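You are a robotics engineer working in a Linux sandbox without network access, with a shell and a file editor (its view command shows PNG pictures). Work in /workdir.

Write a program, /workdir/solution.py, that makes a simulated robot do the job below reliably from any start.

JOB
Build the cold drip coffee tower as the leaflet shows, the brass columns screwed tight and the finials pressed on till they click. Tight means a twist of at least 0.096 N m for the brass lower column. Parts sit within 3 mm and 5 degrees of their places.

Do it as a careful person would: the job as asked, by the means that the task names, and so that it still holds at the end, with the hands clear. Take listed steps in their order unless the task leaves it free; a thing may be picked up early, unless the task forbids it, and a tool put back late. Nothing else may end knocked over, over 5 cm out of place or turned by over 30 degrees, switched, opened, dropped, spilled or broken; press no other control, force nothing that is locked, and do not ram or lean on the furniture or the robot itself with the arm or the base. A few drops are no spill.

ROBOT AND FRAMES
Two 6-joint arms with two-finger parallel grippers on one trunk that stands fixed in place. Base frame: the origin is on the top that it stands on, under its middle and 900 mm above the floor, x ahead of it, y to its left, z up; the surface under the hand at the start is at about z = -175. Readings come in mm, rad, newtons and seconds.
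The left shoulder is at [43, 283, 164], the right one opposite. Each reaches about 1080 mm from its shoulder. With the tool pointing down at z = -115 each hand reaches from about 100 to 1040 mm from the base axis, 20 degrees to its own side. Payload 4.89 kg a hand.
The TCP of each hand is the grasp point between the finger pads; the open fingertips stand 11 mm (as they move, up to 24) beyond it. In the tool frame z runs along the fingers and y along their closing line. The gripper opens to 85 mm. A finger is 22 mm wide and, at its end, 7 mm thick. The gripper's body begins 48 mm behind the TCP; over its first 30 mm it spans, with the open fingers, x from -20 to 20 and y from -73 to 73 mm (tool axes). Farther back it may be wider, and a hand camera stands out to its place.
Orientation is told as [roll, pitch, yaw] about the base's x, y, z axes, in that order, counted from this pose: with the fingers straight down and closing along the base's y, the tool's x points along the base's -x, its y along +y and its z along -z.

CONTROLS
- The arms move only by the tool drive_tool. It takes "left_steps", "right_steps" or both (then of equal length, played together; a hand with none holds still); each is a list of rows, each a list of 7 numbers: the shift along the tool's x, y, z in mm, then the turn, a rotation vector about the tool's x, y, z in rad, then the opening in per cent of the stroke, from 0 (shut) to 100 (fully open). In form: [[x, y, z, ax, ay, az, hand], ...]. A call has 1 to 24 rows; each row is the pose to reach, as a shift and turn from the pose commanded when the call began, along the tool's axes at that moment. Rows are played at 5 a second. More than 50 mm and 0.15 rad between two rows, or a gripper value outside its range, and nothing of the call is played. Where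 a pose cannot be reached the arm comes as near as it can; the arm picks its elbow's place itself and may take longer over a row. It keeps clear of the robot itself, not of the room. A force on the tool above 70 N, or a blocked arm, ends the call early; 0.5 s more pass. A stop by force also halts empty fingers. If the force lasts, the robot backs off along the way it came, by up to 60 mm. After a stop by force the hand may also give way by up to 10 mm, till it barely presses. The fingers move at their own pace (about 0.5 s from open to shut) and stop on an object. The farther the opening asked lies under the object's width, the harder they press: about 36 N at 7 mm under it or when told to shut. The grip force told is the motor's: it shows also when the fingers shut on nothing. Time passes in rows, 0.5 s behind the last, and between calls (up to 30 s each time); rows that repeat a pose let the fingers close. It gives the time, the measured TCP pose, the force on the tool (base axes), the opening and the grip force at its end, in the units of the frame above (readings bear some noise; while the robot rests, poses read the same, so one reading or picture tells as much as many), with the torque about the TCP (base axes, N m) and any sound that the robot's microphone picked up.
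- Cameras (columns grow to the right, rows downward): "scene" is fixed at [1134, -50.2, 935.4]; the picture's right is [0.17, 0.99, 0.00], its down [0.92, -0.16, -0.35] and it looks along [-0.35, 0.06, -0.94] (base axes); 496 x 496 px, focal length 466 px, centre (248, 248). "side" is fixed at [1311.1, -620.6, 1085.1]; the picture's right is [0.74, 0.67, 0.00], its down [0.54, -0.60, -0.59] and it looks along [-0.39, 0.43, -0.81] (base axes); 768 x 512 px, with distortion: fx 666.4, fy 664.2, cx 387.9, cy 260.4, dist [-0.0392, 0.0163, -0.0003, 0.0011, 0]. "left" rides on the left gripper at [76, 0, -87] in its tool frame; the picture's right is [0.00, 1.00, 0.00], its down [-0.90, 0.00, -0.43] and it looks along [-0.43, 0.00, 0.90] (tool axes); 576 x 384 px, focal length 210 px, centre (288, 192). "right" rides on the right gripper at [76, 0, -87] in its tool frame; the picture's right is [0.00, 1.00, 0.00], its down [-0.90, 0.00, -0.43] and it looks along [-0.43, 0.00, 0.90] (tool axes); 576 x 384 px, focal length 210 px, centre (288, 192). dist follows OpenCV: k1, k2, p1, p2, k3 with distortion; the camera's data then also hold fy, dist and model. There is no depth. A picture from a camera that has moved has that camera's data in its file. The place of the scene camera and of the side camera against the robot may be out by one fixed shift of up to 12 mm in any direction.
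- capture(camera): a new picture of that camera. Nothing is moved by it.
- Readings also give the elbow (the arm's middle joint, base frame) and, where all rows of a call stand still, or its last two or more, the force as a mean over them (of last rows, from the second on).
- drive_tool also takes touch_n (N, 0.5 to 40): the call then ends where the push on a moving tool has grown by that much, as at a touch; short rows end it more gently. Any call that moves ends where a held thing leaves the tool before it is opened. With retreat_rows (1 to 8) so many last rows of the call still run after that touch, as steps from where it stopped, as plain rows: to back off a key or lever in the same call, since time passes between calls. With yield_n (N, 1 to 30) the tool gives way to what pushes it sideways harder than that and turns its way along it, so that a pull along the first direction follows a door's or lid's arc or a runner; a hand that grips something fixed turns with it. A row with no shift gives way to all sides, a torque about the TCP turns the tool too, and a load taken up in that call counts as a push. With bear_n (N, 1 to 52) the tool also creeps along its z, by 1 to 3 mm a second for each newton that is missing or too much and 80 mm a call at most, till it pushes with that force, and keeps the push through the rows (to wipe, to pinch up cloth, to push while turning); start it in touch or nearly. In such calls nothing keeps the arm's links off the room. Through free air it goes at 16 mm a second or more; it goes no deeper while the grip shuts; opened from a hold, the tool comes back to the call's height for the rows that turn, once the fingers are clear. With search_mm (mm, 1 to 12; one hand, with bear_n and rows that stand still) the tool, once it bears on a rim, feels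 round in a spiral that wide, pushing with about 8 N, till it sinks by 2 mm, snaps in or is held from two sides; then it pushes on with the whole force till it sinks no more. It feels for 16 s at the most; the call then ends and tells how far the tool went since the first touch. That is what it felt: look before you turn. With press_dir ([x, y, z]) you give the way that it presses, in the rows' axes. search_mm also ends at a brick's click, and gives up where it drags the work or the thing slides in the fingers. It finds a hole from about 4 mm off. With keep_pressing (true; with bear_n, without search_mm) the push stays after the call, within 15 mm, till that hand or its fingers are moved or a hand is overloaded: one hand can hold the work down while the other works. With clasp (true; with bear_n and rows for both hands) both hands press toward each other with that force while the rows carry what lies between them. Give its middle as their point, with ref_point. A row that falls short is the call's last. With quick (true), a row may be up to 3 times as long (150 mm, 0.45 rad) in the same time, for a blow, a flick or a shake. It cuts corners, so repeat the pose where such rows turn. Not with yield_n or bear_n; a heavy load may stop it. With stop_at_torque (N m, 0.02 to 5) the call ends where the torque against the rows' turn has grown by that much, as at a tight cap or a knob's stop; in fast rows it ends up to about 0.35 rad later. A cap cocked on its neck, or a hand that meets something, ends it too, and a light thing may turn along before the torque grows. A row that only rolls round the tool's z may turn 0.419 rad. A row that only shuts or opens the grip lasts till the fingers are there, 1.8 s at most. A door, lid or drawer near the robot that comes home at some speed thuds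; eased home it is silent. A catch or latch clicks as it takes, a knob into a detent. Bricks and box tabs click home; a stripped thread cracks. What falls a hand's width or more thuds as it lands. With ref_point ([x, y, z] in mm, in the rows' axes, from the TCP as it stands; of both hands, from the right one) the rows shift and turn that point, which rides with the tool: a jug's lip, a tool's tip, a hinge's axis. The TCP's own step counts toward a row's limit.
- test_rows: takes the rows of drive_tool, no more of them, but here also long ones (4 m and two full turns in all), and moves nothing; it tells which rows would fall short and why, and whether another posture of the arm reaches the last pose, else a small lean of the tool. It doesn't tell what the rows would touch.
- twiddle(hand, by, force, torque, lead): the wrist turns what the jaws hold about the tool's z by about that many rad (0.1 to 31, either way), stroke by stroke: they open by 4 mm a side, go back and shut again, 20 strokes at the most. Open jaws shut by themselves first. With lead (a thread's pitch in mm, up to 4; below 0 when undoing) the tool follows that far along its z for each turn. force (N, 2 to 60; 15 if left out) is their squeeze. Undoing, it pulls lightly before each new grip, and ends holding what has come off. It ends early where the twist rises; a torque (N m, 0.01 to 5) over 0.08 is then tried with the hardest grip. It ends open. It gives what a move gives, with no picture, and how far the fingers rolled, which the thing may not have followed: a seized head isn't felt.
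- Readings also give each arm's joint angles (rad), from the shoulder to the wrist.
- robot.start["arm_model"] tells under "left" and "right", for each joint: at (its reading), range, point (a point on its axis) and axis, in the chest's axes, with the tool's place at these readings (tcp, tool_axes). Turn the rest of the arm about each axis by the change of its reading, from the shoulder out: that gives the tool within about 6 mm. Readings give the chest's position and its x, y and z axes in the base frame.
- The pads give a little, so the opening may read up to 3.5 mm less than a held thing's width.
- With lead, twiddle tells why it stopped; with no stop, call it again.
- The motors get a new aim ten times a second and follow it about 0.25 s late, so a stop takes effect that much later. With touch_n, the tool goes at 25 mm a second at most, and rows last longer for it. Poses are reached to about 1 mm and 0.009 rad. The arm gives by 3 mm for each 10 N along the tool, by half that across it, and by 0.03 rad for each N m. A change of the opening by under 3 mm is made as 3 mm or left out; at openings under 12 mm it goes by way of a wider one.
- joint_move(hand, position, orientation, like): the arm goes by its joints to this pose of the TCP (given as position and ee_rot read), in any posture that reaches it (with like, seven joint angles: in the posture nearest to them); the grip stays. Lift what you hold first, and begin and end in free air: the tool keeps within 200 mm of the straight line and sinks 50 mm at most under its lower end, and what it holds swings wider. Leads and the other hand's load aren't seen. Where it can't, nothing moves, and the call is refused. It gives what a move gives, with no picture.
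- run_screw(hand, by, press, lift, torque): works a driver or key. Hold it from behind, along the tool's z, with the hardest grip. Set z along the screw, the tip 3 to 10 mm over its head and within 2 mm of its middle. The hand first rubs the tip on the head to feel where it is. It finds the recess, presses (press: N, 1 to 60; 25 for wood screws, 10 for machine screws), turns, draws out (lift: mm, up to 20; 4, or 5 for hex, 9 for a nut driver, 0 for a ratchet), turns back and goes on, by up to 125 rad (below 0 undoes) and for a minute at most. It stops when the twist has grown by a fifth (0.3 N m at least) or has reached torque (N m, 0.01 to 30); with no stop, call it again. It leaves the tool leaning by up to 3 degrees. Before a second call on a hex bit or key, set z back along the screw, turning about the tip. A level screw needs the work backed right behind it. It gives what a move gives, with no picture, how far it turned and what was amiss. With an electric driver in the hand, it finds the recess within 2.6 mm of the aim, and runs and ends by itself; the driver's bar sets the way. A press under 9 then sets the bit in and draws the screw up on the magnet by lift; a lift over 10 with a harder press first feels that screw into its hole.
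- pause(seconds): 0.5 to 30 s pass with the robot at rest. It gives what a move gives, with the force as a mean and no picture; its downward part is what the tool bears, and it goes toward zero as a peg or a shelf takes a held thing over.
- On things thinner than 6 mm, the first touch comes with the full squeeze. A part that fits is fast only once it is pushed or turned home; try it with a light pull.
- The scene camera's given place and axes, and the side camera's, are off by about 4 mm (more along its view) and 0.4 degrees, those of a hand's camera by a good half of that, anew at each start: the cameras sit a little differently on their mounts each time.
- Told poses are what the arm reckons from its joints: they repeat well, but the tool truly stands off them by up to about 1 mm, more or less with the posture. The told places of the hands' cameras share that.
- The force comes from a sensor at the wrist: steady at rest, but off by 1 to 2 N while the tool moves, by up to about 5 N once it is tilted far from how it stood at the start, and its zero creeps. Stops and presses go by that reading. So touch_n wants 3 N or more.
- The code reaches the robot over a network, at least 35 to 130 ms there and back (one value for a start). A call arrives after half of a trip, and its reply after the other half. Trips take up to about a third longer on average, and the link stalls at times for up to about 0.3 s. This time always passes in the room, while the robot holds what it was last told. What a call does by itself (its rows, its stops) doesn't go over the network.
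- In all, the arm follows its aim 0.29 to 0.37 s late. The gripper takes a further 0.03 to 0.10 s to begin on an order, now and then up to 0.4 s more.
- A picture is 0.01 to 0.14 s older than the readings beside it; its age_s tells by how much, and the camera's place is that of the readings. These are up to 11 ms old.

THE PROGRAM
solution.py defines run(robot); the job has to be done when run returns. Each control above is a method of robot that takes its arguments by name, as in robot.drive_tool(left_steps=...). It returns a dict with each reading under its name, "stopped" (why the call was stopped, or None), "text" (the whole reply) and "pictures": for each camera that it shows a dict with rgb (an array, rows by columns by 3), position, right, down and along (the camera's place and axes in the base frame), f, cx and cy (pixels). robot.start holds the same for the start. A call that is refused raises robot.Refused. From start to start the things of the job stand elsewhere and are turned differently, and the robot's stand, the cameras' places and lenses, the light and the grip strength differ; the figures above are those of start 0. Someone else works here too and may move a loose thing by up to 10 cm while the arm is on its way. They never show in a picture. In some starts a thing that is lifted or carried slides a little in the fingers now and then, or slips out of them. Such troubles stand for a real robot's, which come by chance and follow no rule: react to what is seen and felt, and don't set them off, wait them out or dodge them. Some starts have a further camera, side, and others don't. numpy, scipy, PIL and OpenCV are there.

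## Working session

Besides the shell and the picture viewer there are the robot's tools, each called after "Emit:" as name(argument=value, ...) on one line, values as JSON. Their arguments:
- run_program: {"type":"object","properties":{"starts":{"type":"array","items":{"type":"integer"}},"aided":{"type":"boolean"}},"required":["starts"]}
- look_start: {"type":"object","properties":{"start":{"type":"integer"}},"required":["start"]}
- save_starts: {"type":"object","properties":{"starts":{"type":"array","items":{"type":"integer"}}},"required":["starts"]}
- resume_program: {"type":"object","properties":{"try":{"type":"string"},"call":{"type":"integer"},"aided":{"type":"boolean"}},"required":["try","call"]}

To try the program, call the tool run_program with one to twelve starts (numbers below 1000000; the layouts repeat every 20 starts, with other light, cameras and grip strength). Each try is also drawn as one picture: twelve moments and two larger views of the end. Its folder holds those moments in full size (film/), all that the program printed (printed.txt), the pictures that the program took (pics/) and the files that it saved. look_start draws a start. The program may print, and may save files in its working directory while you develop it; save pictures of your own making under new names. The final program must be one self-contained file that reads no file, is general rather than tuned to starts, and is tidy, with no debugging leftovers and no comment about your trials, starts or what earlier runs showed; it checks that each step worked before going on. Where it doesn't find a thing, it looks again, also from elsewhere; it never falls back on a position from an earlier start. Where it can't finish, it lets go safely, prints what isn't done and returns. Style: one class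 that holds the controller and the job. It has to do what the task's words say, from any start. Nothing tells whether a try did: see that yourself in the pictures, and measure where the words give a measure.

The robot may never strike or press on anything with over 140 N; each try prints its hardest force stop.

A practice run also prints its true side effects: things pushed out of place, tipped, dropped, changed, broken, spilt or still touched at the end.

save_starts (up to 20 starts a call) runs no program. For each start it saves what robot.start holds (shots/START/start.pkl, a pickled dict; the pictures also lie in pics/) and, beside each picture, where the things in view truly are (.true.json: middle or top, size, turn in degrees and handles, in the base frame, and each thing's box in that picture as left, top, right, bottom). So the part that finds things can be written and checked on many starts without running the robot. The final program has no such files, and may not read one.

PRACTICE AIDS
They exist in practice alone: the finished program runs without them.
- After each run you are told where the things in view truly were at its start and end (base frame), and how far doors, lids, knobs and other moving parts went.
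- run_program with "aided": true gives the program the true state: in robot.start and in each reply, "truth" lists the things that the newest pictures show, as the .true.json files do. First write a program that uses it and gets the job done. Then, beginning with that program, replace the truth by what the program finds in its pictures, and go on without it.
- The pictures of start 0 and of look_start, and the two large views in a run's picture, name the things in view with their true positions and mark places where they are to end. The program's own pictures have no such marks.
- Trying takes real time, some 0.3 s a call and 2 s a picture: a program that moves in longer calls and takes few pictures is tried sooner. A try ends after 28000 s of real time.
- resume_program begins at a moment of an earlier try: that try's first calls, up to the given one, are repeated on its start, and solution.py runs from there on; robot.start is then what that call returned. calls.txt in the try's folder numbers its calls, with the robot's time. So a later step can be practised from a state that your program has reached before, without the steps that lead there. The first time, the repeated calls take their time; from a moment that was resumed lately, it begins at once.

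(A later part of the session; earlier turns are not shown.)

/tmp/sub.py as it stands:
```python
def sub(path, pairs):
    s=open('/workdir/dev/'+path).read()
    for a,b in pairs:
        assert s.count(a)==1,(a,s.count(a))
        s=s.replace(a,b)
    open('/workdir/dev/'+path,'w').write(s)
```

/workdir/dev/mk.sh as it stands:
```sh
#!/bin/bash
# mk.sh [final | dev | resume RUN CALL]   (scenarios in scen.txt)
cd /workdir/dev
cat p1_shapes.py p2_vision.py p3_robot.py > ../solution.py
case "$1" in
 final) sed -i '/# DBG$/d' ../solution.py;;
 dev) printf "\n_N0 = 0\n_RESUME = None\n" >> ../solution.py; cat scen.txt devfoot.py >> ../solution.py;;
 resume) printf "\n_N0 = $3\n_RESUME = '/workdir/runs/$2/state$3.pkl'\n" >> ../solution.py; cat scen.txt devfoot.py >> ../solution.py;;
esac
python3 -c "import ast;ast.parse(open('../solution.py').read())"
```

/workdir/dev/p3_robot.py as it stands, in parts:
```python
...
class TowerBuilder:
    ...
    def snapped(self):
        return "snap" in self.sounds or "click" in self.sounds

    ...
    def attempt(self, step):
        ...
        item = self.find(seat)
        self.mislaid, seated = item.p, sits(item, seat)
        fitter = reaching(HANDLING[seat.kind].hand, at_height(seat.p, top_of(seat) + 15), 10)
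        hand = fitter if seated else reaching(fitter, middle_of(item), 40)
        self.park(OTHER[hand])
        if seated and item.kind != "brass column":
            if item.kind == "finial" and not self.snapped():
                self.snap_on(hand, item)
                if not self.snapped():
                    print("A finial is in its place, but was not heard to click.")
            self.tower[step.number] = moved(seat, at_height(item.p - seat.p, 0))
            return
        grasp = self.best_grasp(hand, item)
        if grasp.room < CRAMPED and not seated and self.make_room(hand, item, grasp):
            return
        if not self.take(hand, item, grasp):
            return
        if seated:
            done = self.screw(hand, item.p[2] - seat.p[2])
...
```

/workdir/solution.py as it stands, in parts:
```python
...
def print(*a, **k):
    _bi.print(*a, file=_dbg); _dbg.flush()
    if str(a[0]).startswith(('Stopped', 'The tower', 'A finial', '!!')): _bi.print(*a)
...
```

Emit:
run_program(starts=[212,213,214,215,216,217,218,219,220,221,222,223])

```text
start 212: the program ran to its end; ended at 964 s after 403 calls; force stops 0; side effects: none; picture: runs/029_start212/film.png
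truly, at the start (base frame, mm): coffee tower base middle [713.0, -73.0, -159.0], turned -157.0 degrees; small coffee carafe middle [627.0, 335.0, -138.0], turned 80.0 degrees; carafe funnel middle [744.0, -378.0, -161.0], turned 11.0 degrees; black upper column middle [675.0, -425.0, -122.0], turned 90.0 degrees; black upper column middle [675.0, -340.0, -122.0], turned 90.0 degrees; black upper column middle [675.0, -255.0, -122.0], turned 90.0 degrees; walnut tower shelf middle [617.0, 195.0, -155.0], turned 80.0 degrees; walnut tower shelf middle [779.0, 277.0, -155.0], turned 80.0 degrees; amber grounds cup middle [701.0, 322.0, -141.0], turned 80.0 degrees; white filter disc middle [820.0, -425.0, -155.0], turned 90.0 degrees; steel drip spreader middle [820.0, -340.0, -159.0], turned 90.0 degrees; blue water chamber middle [739.0, 142.0, -136.0], turned 80.0 degrees; red drip valve middle [811.0, 129.0, -149.0], turned 80.0 degrees; walnut chamber lid middle [820.0, -255.0, -158.0], turned 90.0 degrees; brass lower column middle [605.0, -425.0, -113.0], turned 90.0 degrees; brass lower column middle [605.0, -340.0, -113.0], turned 90.0 degrees
truly, at the end (base frame, mm): coffee tower base middle [713.0, -73.0, -159.0], turned -156.0 degrees; small coffee carafe middle [712.0, -71.0, -122.0], turned 74.0 degrees; carafe funnel middle [713.0, -72.0, -88.0], turned 6.0 degrees; black upper column middle [654.0, -67.0, -3.0], turned 90.0 degrees; black upper column middle [749.0, -25.0, -3.0], turned 110.0 degrees; black upper column middle [738.0, -128.0, -3.0], turned 60.0 degrees; walnut tower shelf middle [698.0, -70.0, -56.0], turned 84.0 degrees; walnut tower shelf middle [699.0, -71.0, 32.0], turned 84.0 degrees; amber grounds cup middle [714.0, -73.0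, -36.0], turned 80.0 degrees; white filter disc middle [714.0, -73.0, -32.0], turned 90.0 degrees; steel drip spreader middle [714.0, -72.0, -1.0], turned 90.0 degrees; blue water chamber middle [714.0, -73.0, 57.0], turned 79.0 degrees; red drip valve middle [714.0, -73.0, 62.0], turned 80.0 degrees; walnut chamber lid middle [714.0, -72.0, 99.0], turned 90.0 degrees; brass lower column middle [654.0, -66.0, -97.0], turned 95.0 degrees; brass lower column middle [749.0, -24.0, -97.0], turned 97.0 degrees
!! layout -1 {}
!! step 4 carafe took 2 attempts
The tower is built.
!! end call 403 sim 964 real 1342 cpu 98

start 213: the program ran to its end; ended at 946 s after 396 calls; force stops 0; side effects: none; picture: runs/029_start213/film.png
truly, at the start (base frame, mm): coffee tower base middle [768.0, -15.0, -159.0], turned -166.0 degrees; small coffee carafe middle [636.0, 390.0, -138.0], turned 85.0 degrees; carafe funnel middle [750.0, -380.0, -161.0], turned 90.0 degrees; black upper column middle [675.0, -375.0, -122.0], turned 90.0 degrees; black upper column middle [675.0, -290.0, -122.0], turned 90.0 degrees; black upper column middle [675.0, -205.0, -122.0], turned 90.0 degrees; walnut tower shelf middle [639.0, 249.0, -155.0], turned 85.0 degrees; walnut tower shelf middle [792.0, 346.0, -155.0], turned 85.0 degrees; amber grounds cup middle [710.0, 384.0, -141.0], turned 85.0 degrees; white filter disc middle [820.0, -375.0, -155.0], turned 90.0 degrees; steel drip spreader middle [820.0, -290.0, -159.0], turned 90.0 degrees; blue water chamber middle [766.0, 208.0, -136.0], turned 85.0 degrees; red drip valve middle [839.0, 202.0, -149.0], turned 85.0 degrees; walnut chamber lid middle [820.0, -205.0, -158.0], turned 90.0 degrees; brass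 lower column middle [605.0, -375.0, -113.0], turned 90.0 degrees; brass lower column middle [605.0, -290.0, -113.0], turned 90.0 degrees
truly, at the end (base frame, mm): coffee tower base middle [768.0, -16.0, -159.0], turned -166.0 degrees; small coffee carafe middle [767.0, -16.0, -122.0], turned 71.0 degrees; carafe funnel middle [767.0, -17.0, -88.0], turned 137.0 degrees; black upper column middle [710.0, 0.0, -3.0], turned 90.0 degrees; black upper column middle [811.0, 26.0, -3.0], turned 100.0 degrees; black upper column middle [783.0, -74.0, -3.0], turned 100.0 degrees; walnut tower shelf middle [754.0, -12.0, -56.0], turned 74.0 degrees; walnut tower shelf middle [753.0, -12.0, 32.0], turned 74.0 degrees; amber grounds cup middle [768.0, -16.0, -36.0], turned 87.0 degrees; white filter disc middle [769.0, -16.0, -32.0], turned 89.0 degrees; steel drip spreader middle [768.0, -16.0, -1.0], turned 90.0 degrees; blue water chamber middle [768.0, -16.0, 57.0], turned 86.0 degrees; red drip valve middle [769.0, -17.0, 62.0], turned 83.0 degrees; walnut chamber lid middle [769.0, -16.0, 99.0], turned 90.0 degrees; brass lower column middle [710.0, 0.0, -97.0], turned 92.0 degrees; brass lower column middle [811.0, 26.0, -97.0], turned 95.0 degrees
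!! layout -1 {}
!! step 8 filter took 2 attempts
The tower is built.
!! end call 396 sim 946 real 1347 cpu 64

start 214: the program ran to its end; ended at 966 s after 405 calls; force stops 0; side effects: none; picture: runs/029_start214/film.png
truly, at the start (base frame, mm): coffee tower base middle [665.0, 1.0, -159.0], turned 44.0 degrees; small coffee carafe middle [645.0, 391.0, -138.0], turned 86.0 degrees; carafe funnel middle [743.0, -308.0, -161.0], turned -84.0 degrees; black upper column middle [675.0, -375.0, -122.0], turned 90.0 degrees; black upper column middle [675.0, -290.0, -122.0], turned 90.0 degrees; black upper column middle [675.0, -205.0, -122.0], turned 90.0 degrees; walnut tower shelf middle [649.0, 250.0, -155.0], turned 86.0 degrees; walnut tower shelf middle [802.0, 349.0, -155.0], turned 86.0 degrees; amber grounds cup middle [719.0, 386.0, -141.0], turned 86.0 degrees; white filter disc middle [820.0, -375.0, -155.0], turned 90.0 degrees; steel drip spreader middle [820.0, -290.0, -159.0], turned 90.0 degrees; blue water chamber middle [776.0, 211.0, -136.0], turned 86.0 degrees; red drip valve middle [849.0, 205.0, -149.0], turned 86.0 degrees; walnut chamber lid middle [820.0, -205.0, -158.0], turned 90.0 degrees; brass lower column middle [605.0, -375.0, -113.0], turned 90.0 degrees; brass lower column middle [605.0, -290.0, -113.0], turned 90.0 degrees
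truly, at the end (base frame, mm): coffee tower base middle [664.0, 1.0, -159.0], turned 45.0 degrees; small coffee carafe middle [664.0, 1.0, -122.0], turned 97.0 degrees; carafe funnel middle [664.0, 1.0, -88.0], turned -22.0 degrees; black upper column middle [722.0, 16.0, -3.0], turned 90.0 degrees; black upper column middle [649.0, -57.0, -3.0], turned 74.0 degrees; black upper column middle [623.0, 44.0, -3.0], turned 85.0 degrees; walnut tower shelf middle [654.0, 12.0, -56.0], turned 45.0 degrees; walnut tower shelf middle [654.0, 12.0, 32.0], turned 45.0 degrees; amber grounds cup middle [665.0, 2.0, -36.0], turned 90.0 degrees; white filter disc middle [666.0, 2.0, -32.0], turned 86.0 degrees; steel drip spreader middle [665.0, 2.0, -1.0], turned 89.0 degrees; blue water chamber middle [665.0, 2.0, 57.0], turned 87.0 degrees; red drip valve middle [665.0, 2.0, 62.0], turned 85.0 degrees; walnut chamber lid middle [665.0, 2.0, 99.0], turned 90.0 degrees; brass lower column middle [723.0, 16.0, -97.0], turned 96.0 degrees; brass lower column middle [649.0, -57.0, -97.0], turned 96.0 degrees
!! layout -1 {}
!! step 7 cup took 2 attempts
The tower is built.
!! end call 405 sim 966 real 1427 cpu 114

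start 215: the program ran to its end; ended at 950 s after 416 calls; force stops 0; side effects: none; picture: runs/029_start215/film.png
truly, at the start (base frame, mm): coffee tower base middle [700.0, -113.0, -159.0], turned 71.0 degrees; small coffee carafe middle [632.0, 272.0, -138.0], turned 90.0 degrees; carafe funnel middle [750.0, -480.0, -161.0], turned 90.0 degrees; black upper column middle [675.0, -475.0, -122.0], turned 90.0 degrees; black upper column middle [675.0, -390.0, -122.0], turned 90.0 degrees; black upper column middle [675.0, -305.0, -122.0], turned 90.0 degrees; walnut tower shelf middle [646.0, 132.0, -155.0], turned 90.0 degrees; walnut tower shelf middle [792.0, 241.0, -155.0], turned 90.0 degrees; amber grounds cup middle [707.0, 272.0, -141.0], turned 90.0 degrees; white filter disc middle [820.0, -475.0, -155.0], turned 90.0 degrees; steel drip spreader middle [820.0, -390.0, -159.0], turned 90.0 degrees; blue water chamber middle [776.0, 101.0, -136.0], turned 90.0 degrees; red drip valve middle [849.0, 101.0, -149.0], turned 90.0 degrees; walnut chamber lid middle [820.0, -305.0, -158.0], turned 90.0 degrees; brass lower column middle [605.0, -475.0, -113.0], turned 90.0 degrees; brass lower column middle [605.0, -390.0, -113.0], turned 90.0 degrees
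truly, at the end (base frame, mm): coffee tower base middle [700.0, -114.0, -159.0], turned 71.0 degrees; small coffee carafe middle [699.0, -114.0, -122.0], turned 130.0 degrees; carafe funnel middle [699.0, -113.0, -88.0], turned 132.0 degrees; black upper column middle [746.0, -75.0, -3.0], turned 95.0 degrees; black upper column middle [711.0, -173.0, -3.0], turned 109.0 degrees; black upper column middle [644.0, -94.0, -3.0], turned 89.0 degrees; walnut tower shelf middle [686.0, -109.0, -56.0], turned 70.0 degrees; walnut tower shelf middle [686.0, -109.0, 32.0], turned 70.0 degrees; amber grounds cup middle [701.0, -114.0, -36.0], turned 90.0 degrees; white filter disc middle [701.0, -113.0, -32.0], turned 91.0 degrees; steel drip spreader middle [700.0, -113.0, -1.0], turned 90.0 degrees; blue water chamber middle [701.0, -114.0, 57.0], turned 90.0 degrees; red drip valve middle [701.0, -114.0, 62.0], turned 58.0 degrees; walnut chamber lid middle [701.0, -114.0, 99.0], turned 89.0 degrees; brass lower column middle [746.0, -75.0, -97.0], turned 97.0 degrees; brass lower column middle [711.0, -173.0, -97.0], turned 85.0 degrees
!! layout -1 {}
!! step 18 valve took 2 attempts
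The tower is built.
!! end call 416 sim 950 real 1305 cpu 62

start 216: the program ran to its end; ended at 930 s after 387 calls; force stops 0; side effects: none; picture: runs/029_start216/film.png
truly, at the start (base frame, mm): coffee tower base middle [669.0, -132.0, -159.0], turned -167.0 degrees; small coffee carafe middle [613.0, 295.0, -138.0], turned 87.0 degrees; carafe funnel middle [750.0, -505.0, -161.0], turned 62.0 degrees; black upper column middle [675.0, -475.0, -122.0], turned 90.0 degrees; black upper column middle [675.0, -390.0, -122.0], turned 90.0 degrees; black upper column middle [675.0, -305.0, -122.0], turned 90.0 degrees; walnut tower shelf middle [621.0, 154.0, -155.0], turned 87.0 degrees; walnut tower shelf middle [771.0, 256.0, -155.0], turned 87.0 degrees; amber grounds cup middle [688.0, 291.0, -141.0], turned 87.0 degrees; white filter disc middle [820.0, -475.0, -155.0], turned 90.0 degrees; steel drip spreader middle [820.0, -390.0, -159.0], turned 90.0 degrees; blue water chamber middle [749.0, 117.0, -136.0], turned 87.0 degrees; red drip valve middle [822.0, 113.0, -149.0], turned 87.0 degrees; walnut chamber lid middle [820.0, -305.0, -158.0], turned 90.0 degrees; brass lower column middle [605.0, -475.0, -113.0], turned 90.0 degrees; brass lower column middle [605.0, -390.0, -113.0], turned 90.0 degrees
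truly, at the end (base frame, mm): coffee tower base middle [668.0, -132.0, -159.0], turned -166.0 degrees; small coffee carafe middle [667.0, -133.0, -122.0], turned 73.0 degrees; carafe funnel middle [668.0, -133.0, -88.0], turned 99.0 degrees; black upper column middle [610.0, -116.0, -3.0], turned 89.0 degrees; black upper column middle [711.0, -91.0, -3.0], turned 95.0 degrees; black upper column middle [682.0, -190.0, -3.0], turned 100.0 degrees; walnut tower shelf middle [654.0, -128.0, -56.0], turned 74.0 degrees; walnut tower shelf middle [653.0, -128.0, 32.0], turned 74.0 degrees; amber grounds cup middle [668.0, -132.0, -36.0], turned 88.0 degrees; white filter disc middle [668.0, -132.0, -32.0], turned 90.0 degrees; steel drip spreader middle [668.0, -133.0, -1.0], turned 90.0 degrees; blue water chamber middle [668.0, -133.0, 57.0], turned 88.0 degrees; red drip valve middle [669.0, -133.0, 62.0], turned 87.0 degrees; walnut chamber lid middle [669.0, -133.0, 99.0], turned 90.0 degrees; brass lower column middle [610.0, -116.0, -97.0], turned 98.0 degrees; brass lower column middle [711.0, -91.0, -97.0], turned 97.0 degrees
!! layout -1 {}
The tower is built.
!! end call 387 sim 930 real 1254 cpu 46

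start 217: the program ran to its end; ended at 899 s after 399 calls; force stops 0; side effects: none; picture: runs/029_start217/film.png
truly, at the start (base frame, mm): coffee tower base middle [770.0, -23.0, -159.0], turned -59.0 degrees; small coffee carafe middle [623.0, 334.0, -138.0], turned 88.0 degrees; carafe funnel middle [750.0, -430.0, -161.0], turned 90.0 degrees; black upper column middle [675.0, -425.0, -122.0], turned 90.0 degrees; black upper column middle [675.0, -340.0, -122.0], turned 90.0 degrees; black upper column middle [675.0, -255.0, -122.0], turned 90.0 degrees; walnut tower shelf middle [632.0, 194.0, -155.0], turned 88.0 degrees; walnut tower shelf middle [781.0, 298.0, -155.0], turned 88.0 degrees; amber grounds cup middle [698.0, 332.0, -141.0], turned 88.0 degrees; white filter disc middle [820.0, -425.0, -155.0], turned 90.0 degrees; steel drip spreader middle [820.0, -340.0, -159.0], turned 90.0 degrees; blue water chamber middle [761.0, 159.0, -136.0], turned 88.0 degrees; red drip valve middle [834.0, 156.0, -149.0], turned 88.0 degrees; walnut chamber lid middle [820.0, -255.0, -158.0], turned 90.0 degrees; brass lower column middle [605.0, -425.0, -113.0], turned 90.0 degrees; brass lower column middle [605.0, -340.0, -113.0], turned 90.0 degrees
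truly, at the end (base frame, mm): coffee tower base middle [771.0, -22.0, -159.0], turned -60.0 degrees; small coffee carafe middle [772.0, -22.0, -122.0], turned 118.0 degrees; carafe funnel middle [771.0, -22.0, -88.0], turned 112.0 degrees; black upper column middle [772.0, -83.0, -3.0], turned 90.0 degrees; black upper column middle [719.0, 8.0, -3.0], turned 90.0 degrees; black upper column middle [823.0, 8.0, -3.0], turned 90.0 degrees; walnut tower shelf middle [759.0, -15.0, -56.0], turned 60.0 degrees; walnut tower shelf middle [758.0, -15.0, 32.0], turned 60.0 degrees; amber grounds cup middle [772.0, -22.0, -36.0], turned 89.0 degrees; white filter disc middle [771.0, -21.0, -32.0], turned 88.0 degrees; steel drip spreader middle [771.0, -22.0, -1.0], turned 90.0 degrees; blue water chamber middle [771.0, -22.0, 57.0], turned 89.0 degrees; red drip valve middle [772.0, -22.0, 62.0], turned 87.0 degrees; walnut chamber lid middle [772.0, -23.0, 99.0], turned 90.0 degrees; brass lower column middle [772.0, -82.0, -97.0], turned 95.0 degrees; brass lower column middle [719.0, 7.0, -97.0], turned 95.0 degrees
!! layout -1 {}
!! step 8 filter took 2 attempts
The tower is built.
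!! end call 399 sim 900 real 1264 cpu 63

start 218: the program ran to its end; ended at 967 s after 398 calls; force stops 0; side effects: none; picture: runs/029_start218/film.png
truly, at the start (base frame, mm): coffee tower base middle [758.0, -55.0, -159.0], turned 37.0 degrees; small coffee carafe middle [627.0, 328.0, -138.0], turned 87.0 degrees; carafe funnel middle [750.0, -430.0, -161.0], turned 90.0 degrees; black upper column middle [675.0, -425.0, -122.0], turned 90.0 degrees; black upper column middle [675.0, -340.0, -122.0], turned 90.0 degrees; black upper column middle [675.0, -255.0, -122.0], turned 90.0 degrees; walnut tower shelf middle [634.0, 188.0, -155.0], turned 87.0 degrees; walnut tower shelf middle [785.0, 290.0, -155.0], turned 87.0 degrees; amber grounds cup middle [702.0, 324.0, -141.0], turned 87.0 degrees; white filter disc middle [820.0, -425.0, -155.0], turned 90.0 degrees; steel drip spreader middle [820.0, -340.0, -159.0], turned 90.0 degrees; blue water chamber middle [763.0, 151.0, -136.0], turned 87.0 degrees; red drip valve middle [835.0, 147.0, -149.0], turned 87.0 degrees; walnut chamber lid middle [820.0, -255.0, -158.0], turned 90.0 degrees; brass lower column middle [605.0, -425.0, -113.0], turned 90.0 degrees; brass lower column middle [605.0, -340.0, -113.0], turned 90.0 degrees
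truly, at the end (base frame, mm): coffee tower base middle [758.0, -56.0, -159.0], turned 36.0 degrees; small coffee carafe middle [756.0, -56.0, -122.0], turned 92.0 degrees; carafe funnel middle [757.0, -56.0, -88.0], turned 134.0 degrees; black upper column middle [817.0, -49.0, -3.0], turned 90.0 degrees; black upper column middle [734.0, -111.0, -3.0], turned 75.0 degrees; black upper column middle [722.0, -7.0, -3.0], turned 75.0 degrees; walnut tower shelf middle [749.0, -43.0, -56.0], turned 36.0 degrees; walnut tower shelf middle [749.0, -43.0, 32.0], turned 36.0 degrees; amber grounds cup middle [759.0, -55.0, -36.0], turned 87.0 degrees; white filter disc middle [759.0, -55.0, -32.0], turned 89.0 degrees; steel drip spreader middle [758.0, -55.0, -1.0], turned 90.0 degrees; blue water chamber middle [758.0, -55.0, 57.0], turned 88.0 degrees; red drip valve middle [759.0, -56.0, 62.0], turned 86.0 degrees; walnut chamber lid middle [758.0, -56.0, 99.0], turned 90.0 degrees; brass lower column middle [817.0, -49.0, -97.0], turned 97.0 degrees; brass lower column middle [734.0, -111.0, -97.0], turned 96.0 degrees
!! layout -1 {}
!! step 7 cup took 2 attempts
The tower is built.
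!! end call 398 sim 967 real 1400 cpu 121

start 219: the program ran to its end; ended at 861 s after 390 calls; force stops 0; side effects: none; picture: runs/029_start219/film.png
truly, at the start (base frame, mm): coffee tower base middle [769.0, -95.0, -159.0], turned 89.0 degrees; small coffee carafe middle [632.0, 344.0, -138.0], turned 86.0 degrees; carafe funnel middle [727.0, -426.0, -161.0], turned -87.0 degrees; black upper column middle [675.0, -425.0, -122.0], turned 90.0 degrees; black upper column middle [675.0, -340.0, -122.0], turned 90.0 degrees; black upper column middle [675.0, -255.0, -122.0], turned 90.0 degrees; walnut tower shelf middle [637.0, 203.0, -155.0], turned 86.0 degrees; walnut tower shelf middle [789.0, 303.0, -155.0], turned 86.0 degrees; amber grounds cup middle [707.0, 339.0, -141.0], turned 86.0 degrees; white filter disc middle [820.0, -425.0, -155.0], turned 90.0 degrees; steel drip spreader middle [820.0, -340.0, -159.0], turned 90.0 degrees; blue water chamber middle [765.0, 165.0, -136.0], turned 86.0 degrees; red drip valve middle [838.0, 160.0, -149.0], turned 86.0 degrees; walnut chamber lid middle [820.0, -255.0, -158.0], turned 90.0 degrees; brass lower column middle [605.0, -425.0, -113.0], turned 90.0 degrees; brass lower column middle [605.0, -340.0, -113.0], turned 90.0 degrees
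truly, at the end (base frame, mm): coffee tower base middle [769.0, -94.0, -159.0], turned 89.0 degrees; small coffee carafe middle [768.0, -95.0, -122.0], turned 87.0 degrees; carafe funnel middle [769.0, -95.0, -88.0], turned -126.0 degrees; black upper column middle [799.0, -42.0, -3.0], turned 115.0 degrees; black upper column middle [798.0, -147.0, -3.0], turned 60.0 degrees; black upper column middle [709.0, -94.0, -3.0], turned 90.0 degrees; walnut tower shelf middle [754.0, -94.0, -56.0], turned 89.0 degrees; walnut tower shelf middle [753.0, -94.0, 32.0], turned 90.0 degrees; amber grounds cup middle [770.0, -95.0, -36.0], turned 87.0 degrees; white filter disc middle [770.0, -95.0, -32.0], turned 90.0 degrees; steel drip spreader middle [769.0, -95.0, -1.0], turned 90.0 degrees; blue water chamber middle [769.0, -94.0, 57.0], turned 87.0 degrees; red drip valve middle [769.0, -94.0, 62.0], turned 86.0 degrees; walnut chamber lid middle [770.0, -94.0, 99.0], turned 89.0 degrees; brass lower column middle [800.0, -43.0, -97.0], turned 99.0 degrees; brass lower column middle [798.0, -147.0, -97.0], turned 97.0 degrees
!! layout -1 {}
The tower is built.
!! end call 390 sim 861 real 1215 cpu 44

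start 220: the program ran to its end; ended at 1104 s after 452 calls; force stops 0; side effects: none; picture: runs/029_start220/film.png
truly, at the start (base frame, mm): coffee tower base middle [669.0, -48.0, -159.0], turned -40.0 degrees; small coffee carafe middle [641.0, 337.0, -138.0], turned 87.0 degrees; carafe funnel middle [732.0, -371.0, -161.0], turned -78.0 degrees; black upper column middle [675.0, -425.0, -122.0], turned 90.0 degrees; black upper column middle [675.0, -340.0, -122.0], turned 90.0 degrees; black upper column middle [675.0, -255.0, -122.0], turned 90.0 degrees; walnut tower shelf middle [647.0, 197.0, -155.0], turned 87.0 degrees; walnut tower shelf middle [798.0, 298.0, -155.0], turned 87.0 degrees; amber grounds cup middle [715.0, 333.0, -141.0], turned 87.0 degrees; white filter disc middle [820.0, -425.0, -155.0], turned 90.0 degrees; steel drip spreader middle [820.0, -340.0, -159.0], turned 90.0 degrees; blue water chamber middle [775.0, 159.0, -136.0], turned 87.0 degrees; red drip valve middle [848.0, 155.0, -149.0], turned 87.0 degrees; walnut chamber lid middle [820.0, -255.0, -158.0], turned 90.0 degrees; brass lower column middle [605.0, -425.0, -113.0], turned 90.0 degrees; brass lower column middle [605.0, -340.0, -113.0], turned 90.0 degrees
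truly, at the end (base frame, mm): coffee tower base middle [669.0, -47.0, -159.0], turned -39.0 degrees; small coffee carafe middle [669.0, -47.0, -122.0], turned 84.0 degrees; carafe funnel middle [670.0, -47.0, -88.0], turned -94.0 degrees; black upper column middle [690.0, -103.0, -3.0], turned 100.0 degrees; black upper column middle [610.0, -37.0, -3.0], turned 107.0 degrees; black upper column middle [708.0, -1.0, -3.0], turned 134.0 degrees; walnut tower shelf middle [655.0, -45.0, -56.0], turned 81.0 degrees; walnut tower shelf middle [654.0, -44.0, 32.0], turned 80.0 degrees; amber grounds cup middle [671.0, -47.0, -36.0], turned 119.0 degrees; white filter disc middle [670.0, -48.0, -32.0], turned 123.0 degrees; steel drip spreader middle [670.0, -48.0, -1.0], turned 127.0 degrees; blue water chamber middle [669.0, -46.0, 57.0], turned 88.0 degrees; red drip valve middle [669.0, -47.0, 62.0], turned 86.0 degrees; walnut chamber lid middle [669.0, -47.0, 99.0], turned 95.0 degrees; brass lower column middle [691.0, -103.0, -97.0], turned 98.0 degrees; brass lower column middle [610.0, -37.0, -97.0], turned 98.0 degrees
!! layout -1 {}
!! step 4 carafe took 2 attempts
!! step 6 shelf took 2 attempts
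!! fallen 9 spreader
The tower is built.
!! end call 452 sim 1104 real 1566 cpu 178

start 221: the program ran to its end; ended at 968 s after 402 calls; force stops 0; side effects: none; picture: runs/029_start221/film.png
truly, at the start (base frame, mm): coffee tower base middle [684.0, -48.0, -159.0], turned -22.0 degrees; small coffee carafe middle [611.0, 328.0, -138.0], turned 88.0 degrees; carafe funnel middle [729.0, -420.0, -161.0], turned 137.0 degrees; black upper column middle [675.0, -425.0, -122.0], turned 90.0 degrees; black upper column middle [675.0, -340.0, -122.0], turned 90.0 degrees; black upper column middle [675.0, -255.0, -122.0], turned 90.0 degrees; walnut tower shelf middle [622.0, 188.0, -155.0], turned 88.0 degrees; walnut tower shelf middle [770.0, 293.0, -155.0], turned 88.0 degrees; amber grounds cup middle [686.0, 326.0, -141.0], turned 88.0 degrees; white filter disc middle [820.0, -425.0, -155.0], turned 90.0 degrees; steel drip spreader middle [820.0, -340.0, -159.0], turned 90.0 degrees; blue water chamber middle [751.0, 154.0, -136.0], turned 88.0 degrees; red drip valve middle [824.0, 151.0, -149.0], turned 88.0 degrees; walnut chamber lid middle [820.0, -255.0, -158.0], turned 90.0 degrees; brass lower column middle [605.0, -425.0, -113.0], turned 90.0 degrees; brass lower column middle [605.0, -340.0, -113.0], turned 90.0 degrees
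truly, at the end (base frame, mm): coffee tower base middle [684.0, -49.0, -159.0], turned -23.0 degrees; small coffee carafe middle [683.0, -49.0, -122.0], turned 94.0 degrees; carafe funnel middle [684.0, -49.0, -88.0], turned 177.0 degrees; black upper column middle [720.0, -97.0, -3.0], turned 76.0 degrees; black upper column middle [625.0, -56.0, -3.0], turned 91.0 degrees; black upper column middle [707.0, 6.0, -3.0], turned 70.0 degrees; walnut tower shelf middle [670.0, -50.0, -56.0], turned 97.0 degrees; walnut tower shelf middle [669.0, -50.0, 32.0], turned 97.0 degrees; amber grounds cup middle [685.0, -49.0, -36.0], turned 90.0 degrees; white filter disc middle [684.0, -50.0, -32.0], turned 90.0 degrees; steel drip spreader middle [684.0, -49.0, -1.0], turned 90.0 degrees; blue water chamber middle [685.0, -49.0, 57.0], turned 89.0 degrees; red drip valve middle [686.0, -49.0, 62.0], turned 87.0 degrees; walnut chamber lid middle [685.0, -49.0, 99.0], turned 90.0 degrees; brass lower column middle [720.0, -97.0, -97.0], turned 97.0 degrees; brass lower column middle [624.0, -56.0, -97.0], turned 95.0 degrees
!! layout -1 {}
!! step 7 cup took 2 attempts
The tower is built.
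!! end call 402 sim 968 real 1458 cpu 117

start 222: the program ran to its end; ended at 955 s after 402 calls; force stops 0; side effects: none; picture: runs/029_start222/film.png
truly, at the start (base frame, mm): coffee tower base middle [715.0, -118.0, -159.0], turned 165.0 degrees; small coffee carafe middle [648.0, 239.0, -138.0], turned 88.0 degrees; carafe funnel middle [732.0, -552.0, -161.0], turned 94.0 degrees; black upper column middle [675.0, -525.0, -122.0], turned 90.0 degrees; black upper column middle [675.0, -440.0, -122.0], turned 90.0 degrees; black upper column middle [675.0, -355.0, -122.0], turned 90.0 degrees; walnut tower shelf middle [659.0, 99.0, -155.0], turned 88.0 degrees; walnut tower shelf middle [807.0, 205.0, -155.0], turned 88.0 degrees; amber grounds cup middle [723.0, 237.0, -141.0], turned 88.0 degrees; white filter disc middle [820.0, -525.0, -155.0], turned 90.0 degrees; steel drip spreader middle [820.0, -440.0, -159.0], turned 90.0 degrees; blue water chamber middle [788.0, 65.0, -136.0], turned 88.0 degrees; red drip valve middle [861.0, 63.0, -149.0], turned 88.0 degrees; walnut chamber lid middle [820.0, -355.0, -158.0], turned 90.0 degrees; brass lower column middle [605.0, -525.0, -113.0], turned 90.0 degrees; brass lower column middle [605.0, -440.0, -113.0], turned 90.0 degrees
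truly, at the end (base frame, mm): coffee tower base middle [715.0, -118.0, -159.0], turned 166.0 degrees; small coffee carafe middle [716.0, -118.0, -122.0], turned 104.0 degrees; carafe funnel middle [716.0, -119.0, -88.0], turned 86.0 degrees; black upper column middle [672.0, -77.0, -3.0], turned 80.0 degrees; black upper column middle [772.0, -103.0, -3.0], turned 90.0 degrees; black upper column middle [700.0, -177.0, -3.0], turned 80.0 degrees; walnut tower shelf middle [705.0, -108.0, -56.0], turned 45.0 degrees; walnut tower shelf middle [704.0, -108.0, 32.0], turned 46.0 degrees; amber grounds cup middle [716.0, -119.0, -36.0], turned 89.0 degrees; white filter disc middle [715.0, -119.0, -32.0], turned 91.0 degrees; steel drip spreader middle [715.0, -119.0, -1.0], turned 91.0 degrees; blue water chamber middle [715.0, -119.0, 57.0], turned 89.0 degrees; red drip valve middle [716.0, -119.0, 62.0], turned 89.0 degrees; walnut chamber lid middle [715.0, -120.0, 99.0], turned 88.0 degrees; brass lower column middle [672.0, -76.0, -97.0], turned 97.0 degrees; brass lower column middle [773.0, -102.0, -97.0], turned 98.0 degrees
!! layout -1 {}
!! step 19 lid took 2 attempts
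The tower is built.
!! end call 402 sim 955 real 1292 cpu 80

start 223: the program ran to its end; ended at 930 s after 397 calls; force stops 0; side effects: none; picture: runs/029_start223/film.png
truly, at the start (base frame, mm): coffee tower base middle [659.0, -76.0, -159.0], turned 105.0 degrees; small coffee carafe middle [650.0, 345.0, -138.0], turned 85.0 degrees; carafe funnel middle [750.0, -430.0, -161.0], turned 90.0 degrees; black upper column middle [675.0, -425.0, -122.0], turned 90.0 degrees; black upper column middle [675.0, -340.0, -122.0], turned 90.0 degrees; black upper column middle [675.0, -255.0, -122.0], turned 90.0 degrees; walnut tower shelf middle [652.0, 205.0, -155.0], turned 85.0 degrees; walnut tower shelf middle [807.0, 301.0, -155.0], turned 85.0 degrees; amber grounds cup middle [725.0, 339.0, -141.0], turned 85.0 degrees; white filter disc middle [820.0, -425.0, -155.0], turned 90.0 degrees; steel drip spreader middle [820.0, -340.0, -159.0], turned 90.0 degrees; blue water chamber middle [779.0, 163.0, -136.0], turned 85.0 degrees; red drip valve middle [852.0, 156.0, -149.0], turned 85.0 degrees; walnut chamber lid middle [820.0, -255.0, -158.0], turned 90.0 degrees; brass lower column middle [605.0, -425.0, -113.0], turned 90.0 degrees; brass lower column middle [605.0, -340.0, -113.0], turned 90.0 degrees
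truly, at the end (base frame, mm): coffee tower base middle [660.0, -77.0, -159.0], turned 104.0 degrees; small coffee carafe middle [659.0, -78.0, -122.0], turned 101.0 degrees; carafe funnel middle [658.0, -78.0, -88.0], turned 145.0 degrees; black upper column middle [676.0, -19.0, -3.0], turned 76.0 degrees; black upper column middle [702.0, -120.0, -3.0], turned 81.0 degrees; black upper column middle [602.0, -92.0, -3.0], turned 90.0 degrees; walnut tower shelf middle [645.0, -81.0, -56.0], turned 104.0 degrees; walnut tower shelf middle [645.0, -80.0, 32.0], turned 104.0 degrees; amber grounds cup middle [660.0, -77.0, -36.0], turned 87.0 degrees; white filter disc middle [659.0, -77.0, -32.0], turned 90.0 degrees; steel drip spreader middle [660.0, -77.0, -1.0], turned 90.0 degrees; blue water chamber middle [660.0, -77.0, 57.0], turned 86.0 degrees; red drip valve middle [660.0, -76.0, 62.0], turned 84.0 degrees; walnut chamber lid middle [660.0, -77.0, 99.0], turned 90.0 degrees; brass lower column middle [676.0, -19.0, -97.0], turned 97.0 degrees; brass lower column middle [702.0, -120.0, -97.0], turned 95.0 degrees
!! layout -1 {}
!! step 14 finial took 2 attempts
The tower is built.
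!! end call 397 sim 930 real 1239 cpu 60
```

```bash
cd /workdir; for s in 212 213 214 215 216 217 218 219 220 221 222 223; do d=runs/029_start$s; echo "$s clicks: $(grep -c 'heard:.*\(click\|snap\)' $d/debug.txt) tight: $(grep -c 'twiddle.*torque asked' $d/debug.txt) thuds: $(grep -c 'heard:.*thud' $d/debug.txt) cracks: $(grep -c 'crack' $d/debug.txt) lost: $(grep -c 'left the\|leaves the\|slip' $d/debug.txt)"; done; ls runs/029_start220/film; grep -v '^      pic\|     press' runs/029_start220/debug.txt | awk '/^--- step 4 /{f=1} /^--- step 13/{exit} f' | cut -c1-150 | grep -v 'held\|tower \|part \|width' | head -70
```

```text
212 clicks: 3 tight: 6 thuds: 0 cracks: 0 lost: 0
213 clicks: 3 tight: 6 thuds: 0 cracks: 0 lost: 0
214 clicks: 3 tight: 6 thuds: 0 cracks: 0 lost: 0
215 clicks: 3 tight: 6 thuds: 1 cracks: 0 lost: 1
216 clicks: 3 tight: 6 thuds: 0 cracks: 0 lost: 0
217 clicks: 3 tight: 6 thuds: 0 cracks: 0 lost: 0
218 clicks: 3 tight: 6 thuds: 0 cracks: 0 lost: 0
219 clicks: 3 tight: 6 thuds: 0 cracks: 0 lost: 0
220 clicks: 3 tight: 6 thuds: 0 cracks: 0 lost: 2
221 clicks: 3 tight: 6 thuds: 0 cracks: 0 lost: 0
222 clicks: 3 tight: 6 thuds: 0 cracks: 0 lost: 0
223 clicks: 3 tight: 6 thuds: 0 cracks: 0 lost: 0
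00_0s.png
01_25s.png
02_47s.png
03_81s.png
04_163s.png
05_274s.png
06_386s.png
07_491s.png
08_632s.png
09_782s.png
10_914s.png
11_1104s.png
--- step 4 carafe call 86 t 411.0 real 536 cpu 32
 -- attempt 1 call 86
take carafe [ 640.9  337.1 -170.3] 0.77 yaw 0.0 lean 0 room 10.0 cost 0.0 None
 -- attempt 2 call 96
  hunches [([644.0, 339.0, -138.0], 0, 0.9, 46), ([547.0, 228.0, -141.0], 90, 0.45, 6), ([607.0, 185.0, -138.0], 180, 0.47, 5), ([637.0, 333.0, -138.0
  examined carafe [ 643.9  338.7 -137.9] tilt 0.0 az -111 bottom -170.4 trust 0.68 5 views
take carafe [ 644.2  338.9 -170.4] 0.75 yaw 0.0 lean 0 room 10.0 cost 0.0 None
carry carafe yaw -0.09 room 7.0
  touch None [0.3 0.7 0.7] [0.1, 0.2, -0.5]
!! step 4 carafe took 2 attempts
--- step 5 funnel call 124 t 514.2 real 680 cpu 82
 -- attempt 1 call 124
take funnel [ 731.6 -371.3 -170.3] 0.92 yaw 0.1 lean 0 room 10.0 cost 0.2 None
carry funnel yaw -0.17 room 9.7
  touch None [ 0.4  0.5 -0.1] [0.2, 0.3, 0.4]
--- step 6 shelf call 141 t 545.1 real 712 cpu 82
 -- attempt 1 call 141
take shelf [ 662.4  195.4 -158.3] 0.93 yaw 0.47 lean 0 room 10.0 cost 0.9 None
 -- attempt 2 call 151
  hunches [([660.0, 196.0, -154.0], 0, 0.96, 98), ([663.0, 196.0, -166.0], 0, 0.68, 86), ([656.0, 196.0, -135.0], 26, 0.46, 33), ([653.0, 199.0, -123.
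  examined shelf [ 661.   195.9 -154.9] tilt 0.0 az -42 bottom -158.9 trust 0.93 5 views
take shelf [ 661.2  196.  -158.9] 0.95 yaw 0.46 lean 0 room 10.0 cost 0.9 None
carry shelf yaw 0.36 room 12.0
  touch None [0.3 1.1 0.3] [-0.3, -0.4, -0.3]
!! step 6 shelf took 2 attempts
--- step 7 cup call 179 t 652.0 real 904 cpu 141
 -- attempt 1 call 179
take cup [ 715.5  332.3 -170.3] 0.88 yaw 0.0 lean 0 room 10.0 cost 0.0 None
carry cup yaw 0.0 room 12.0
  touch None [0.4 0.5 1.5] [-0.4, 0.0, 0.1]
--- step 8 filter call 195 t 676.0 real 933 cpu 142
 -- attempt 1 call 195
take filter [ 819.6 -425.1 -170.3] 0.77 yaw 0.0 lean 0 room 10.0 cost 0.0 None
carry filter yaw 0.0 room 12.0
  touch None [0.4 0.8 1.2] [-0.5, 0.1, -0.6]
--- step 9 spreader call 212 t 705.3 real 964 cpu 143
 -- attempt 1 call 212
take spreader [ 819.5 -340.2 -170.3] 0.79 yaw 0.0 lean 0 room 10.0 cost 0.0 None
carry spreader yaw 0.0 room 12.0
  touch None [ 0.1 -0.1  1. ] [0.0, 0.3, -0.6]
--- step 10 black column call 228 t 727.6 real 991 cpu 143
 -- attempt 1 call 228
take black column [ 674.4 -255.3 -170.3] 0.91 yaw 0.0 lean 0 room 10.0 cost 0.0 None
carry black column yaw 0.26 room 12.0
  touch None [ 0.4 -0.1  1. ] [0.2, 0.6, 0.4]
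  check spreader [-0.2 -0.1  0. ] 0.88
  check black column [0. 0. 0.] 0.82
--- step 11 black column call 244 t 753.8 real 1023 cpu 144
 -- attempt 1 call 244
take black column [ 674.6 -340.3 -170.3] 0.93 yaw 0.0 lean 0 room 10.0 cost 0.0 None
carry black column yaw 0.0 room 12.0
  touch None [0.6 0.  0.7] [0.0, 0.2, 0.1]
  check spreader [2.3 0.3 0. ] 0.36
!! fallen 9 spreader
  check black column [0.7 0.3 0. ] 0.92
  check black column [-0.  0.  0.] 0.76
--- step 9 spreader call 260 t 782.3 real 1057 cpu 145
 -- attempt 1 call 260
  examined spreader [687.3 -43.4   5.1] tilt 0.0 az -161 bottom -6.4 trust 0.82 5 views
take spreader [687.4 -43.2  -6.4] 0.71 yaw 0.4 lean 0 room 10.0 cost 0.8 None
carry spreader yaw 0.0 room 12.0
  touch None [-0.  -0.   0.2] [-0.5, 0.7, -0.5]
--- step 12 black column call 286 t 842.3 real 1145 cpu 172
 -- attempt 1 call 286
take black column [ 674.6 -425.3 -170.3] 0.95 yaw 0.0 lean 0 room 10.0 cost 0.0 None
carry black column yaw 0.35 room 11.7
  touch None [0.5 0.1 0.9] [-0.2, -0.2, 0.2]
  check black column [1.2 2.  0. ] 0.62
  check black column [-0.1  0.   0. ] 0.76
  check spreader [ 0.1 -0.1  0. ] 0.86
```

```bash
cd /workdir; cp solution.py /tmp/sol029.py; dev/mk.sh final; wc -l solution.py; grep -n 'print(\|DBG\|open(\|pickle\|truth' solution.py; python3 -m pyflakes solution.py 2>&1 | head; awk 'length>112{print FILENAME": "FNR": "length}' solution.py; grep -n '#' solution.py | grep -v -- '-----'; python3 - <<'EOF'
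import ast,collections
src=open('/workdir/solution.py').read(); T=ast.parse(src)
names=collections.Counter(n.id for n in ast.walk(T) if isinstance(n,ast.Name) and isinstance(n.ctx,ast.Load))
attrs=collections.Counter(n.attr for n in ast.walk(T) if isinstance(n,ast.Attribute))
for n in ast.walk(T):
    if isinstance(n,ast.FunctionDef):
        if not names[n.name] and not attrs[n.name]: print('unused def',n.name)
        st={m.id for m in ast.walk(n) if isinstance(m,ast.Name) and isinstance(m.ctx,ast.Store)}|{a.arg for a in n.args.args}
        ld={m.id for m in ast.walk(n) if isinstance(m,ast.Name) and isinstance(m.ctx,ast.Load)}
        if st-ld-{'_','self'}: print('unused in',n.name,st-ld-{'_'})
for n in T.body:
    if isinstance(n,ast.Assign):
        for t in n.targets:
            if isinstance(t,ast.Name) and not names[t.id]: print('unused const',t.id)
print([n.name for n in T.body if isinstance(n,ast.ClassDef)])
EOF
```

```text
1664 solution.py
1602:                    print("A finial is in its place, but was not heard to click.")
1635:        print(f"Stopped: {trouble}. Not fitted:", ", ".join(step.kind for step in self.to_do()))
1656:            print("The tower is built.")
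python3.13: No module named pyflakes
467:PARKED = np.array([620.0, 600.0, 130.0])                                # of the left hand
474:BASKET_POSTS = grid(span(240, 60), [-235, -295, -355], [45], [120])     # from the right tray's middle
858:# Where the left hand's camera looks for the base and for its tray (the right one's at -y), where
859:# either looks for a lost part, and the slants (ahead, aside, pitch) at which it examines one.
888:# Each step: the part, the earlier steps that carry it (0 is the base), its height over their
889:# undersides, and which of the base's three studs it takes, if any.
900:FREE_STANDING = {"spreader": 0.7, "black column": 0.3}      # the least trust in one that is in place
1003:        self.tower = {}         # the fitted parts, by the numbers of their steps
1004:        self.fallen = {}        # where parts stood that have left the tower, by the same numbers
1005:        self.held = None        # the part in the fingers, in the tool's frame
1006:        self.mislaid = None     # where to look first for the part of this step, once it is lost
1007:        self.felt = []          # posts where the fingers were stopped in this step
unused def run
unused def __init__
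['TowerBuilder']
```

View /workdir/runs/029_start220/film.png

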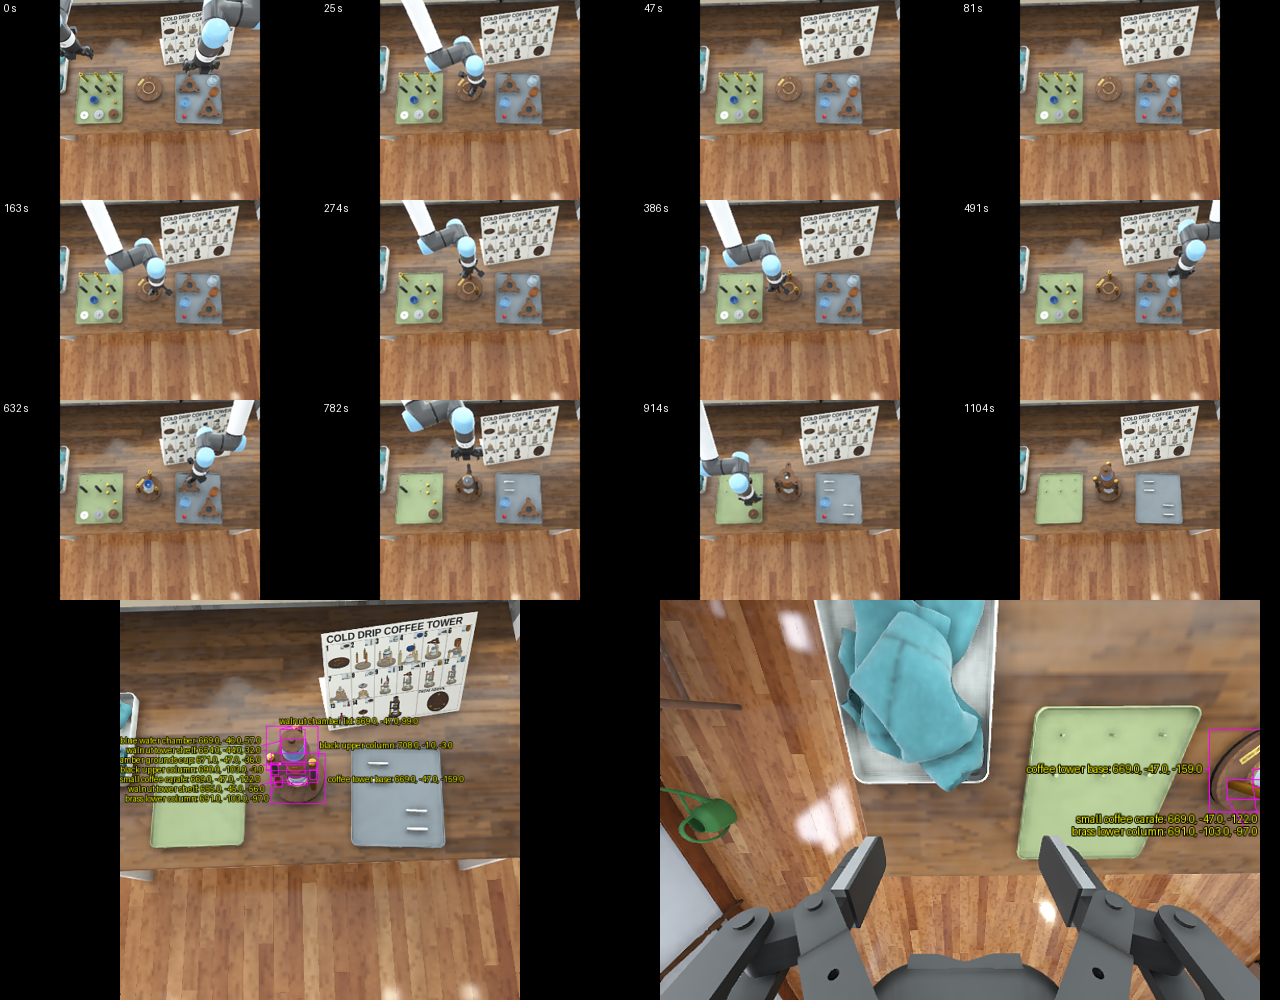

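```bash
cd /workdir; cat > /tmp/e.py <<'EOF'
exec(open('/tmp/sub.py').read())
sub('p3_robot.py',[
('''                if not self.snapped():
                    print("A finial is in its place, but was not heard to click.")
''','''                self.unclicked += not self.snapped()
'''),
('''        self.felt = []          # posts where the fingers were stopped in this step
''','''        self.felt = []          # posts where the fingers were stopped in this step
        self.unclicked = 0      # how many finials are in place without a click having been heard
'''),
('''            print("The tower is built.")
''','''            print(f"All parts are fitted, but {self.unclicked} of the finials did not click."
                  if self.unclicked else "The tower is built.")
'''),
])
EOF
python3 /tmp/e.py; dev/mk.sh final; cp solution.py /tmp/final_a.py; md5sum solution.py; sed -n '1590,1606p;1644,1666p' solution.py
```

```text
36734fa4ed43680847ba1a97cdaaa811  solution.py
    def attempt(self, step):
        """One try at a step of the leaflet. A part that lies badly, or beyond the hand that is to
        fit it, is only put aside."""
        seat = self.seat(step)
        item = self.find(seat)
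        self.mislaid, seated = item.p, sits(item, seat)
        fitter = reaching(HANDLING[seat.kind].hand, at_height(seat.p, top_of(seat) + 15), 10)
        hand = fitter if seated else reaching(fitter, middle_of(item), 40)
        self.park(OTHER[hand])
        if seated and item.kind != "brass column":
            if item.kind == "finial" and not self.snapped():
                self.snap_on(hand, item)
                self.unclicked += not self.snapped()
            self.tower[step.number] = moved(seat, at_height(item.p - seat.p, 0))
            return
        grasp = self.best_grasp(hand, item)
        if grasp.room < CRAMPED and not seated and self.make_room(hand, item, grasp):

    def build(self):
        try:
            self.note_leaflet()
            for hand in ("right", "left"):
                self.calibrate(hand)
                self.survey(hand)
            for _ in range(len(STEPS) + 6):
                if self.to_do():
                    self.fit(self.to_do()[0])
            if self.to_do():
                raise RuntimeError("parts keep falling off the tower")
            print(f"All parts are fitted, but {self.unclicked} of the finials did not click."
                  if self.unclicked else "The tower is built.")
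        except (RuntimeError, ValueError, self.robot.Refused) as trouble:
            self.give_up(trouble)
        for hand in SIDE:
            self.park(hand)


def run(robot):
    TowerBuilder(robot).build()
```

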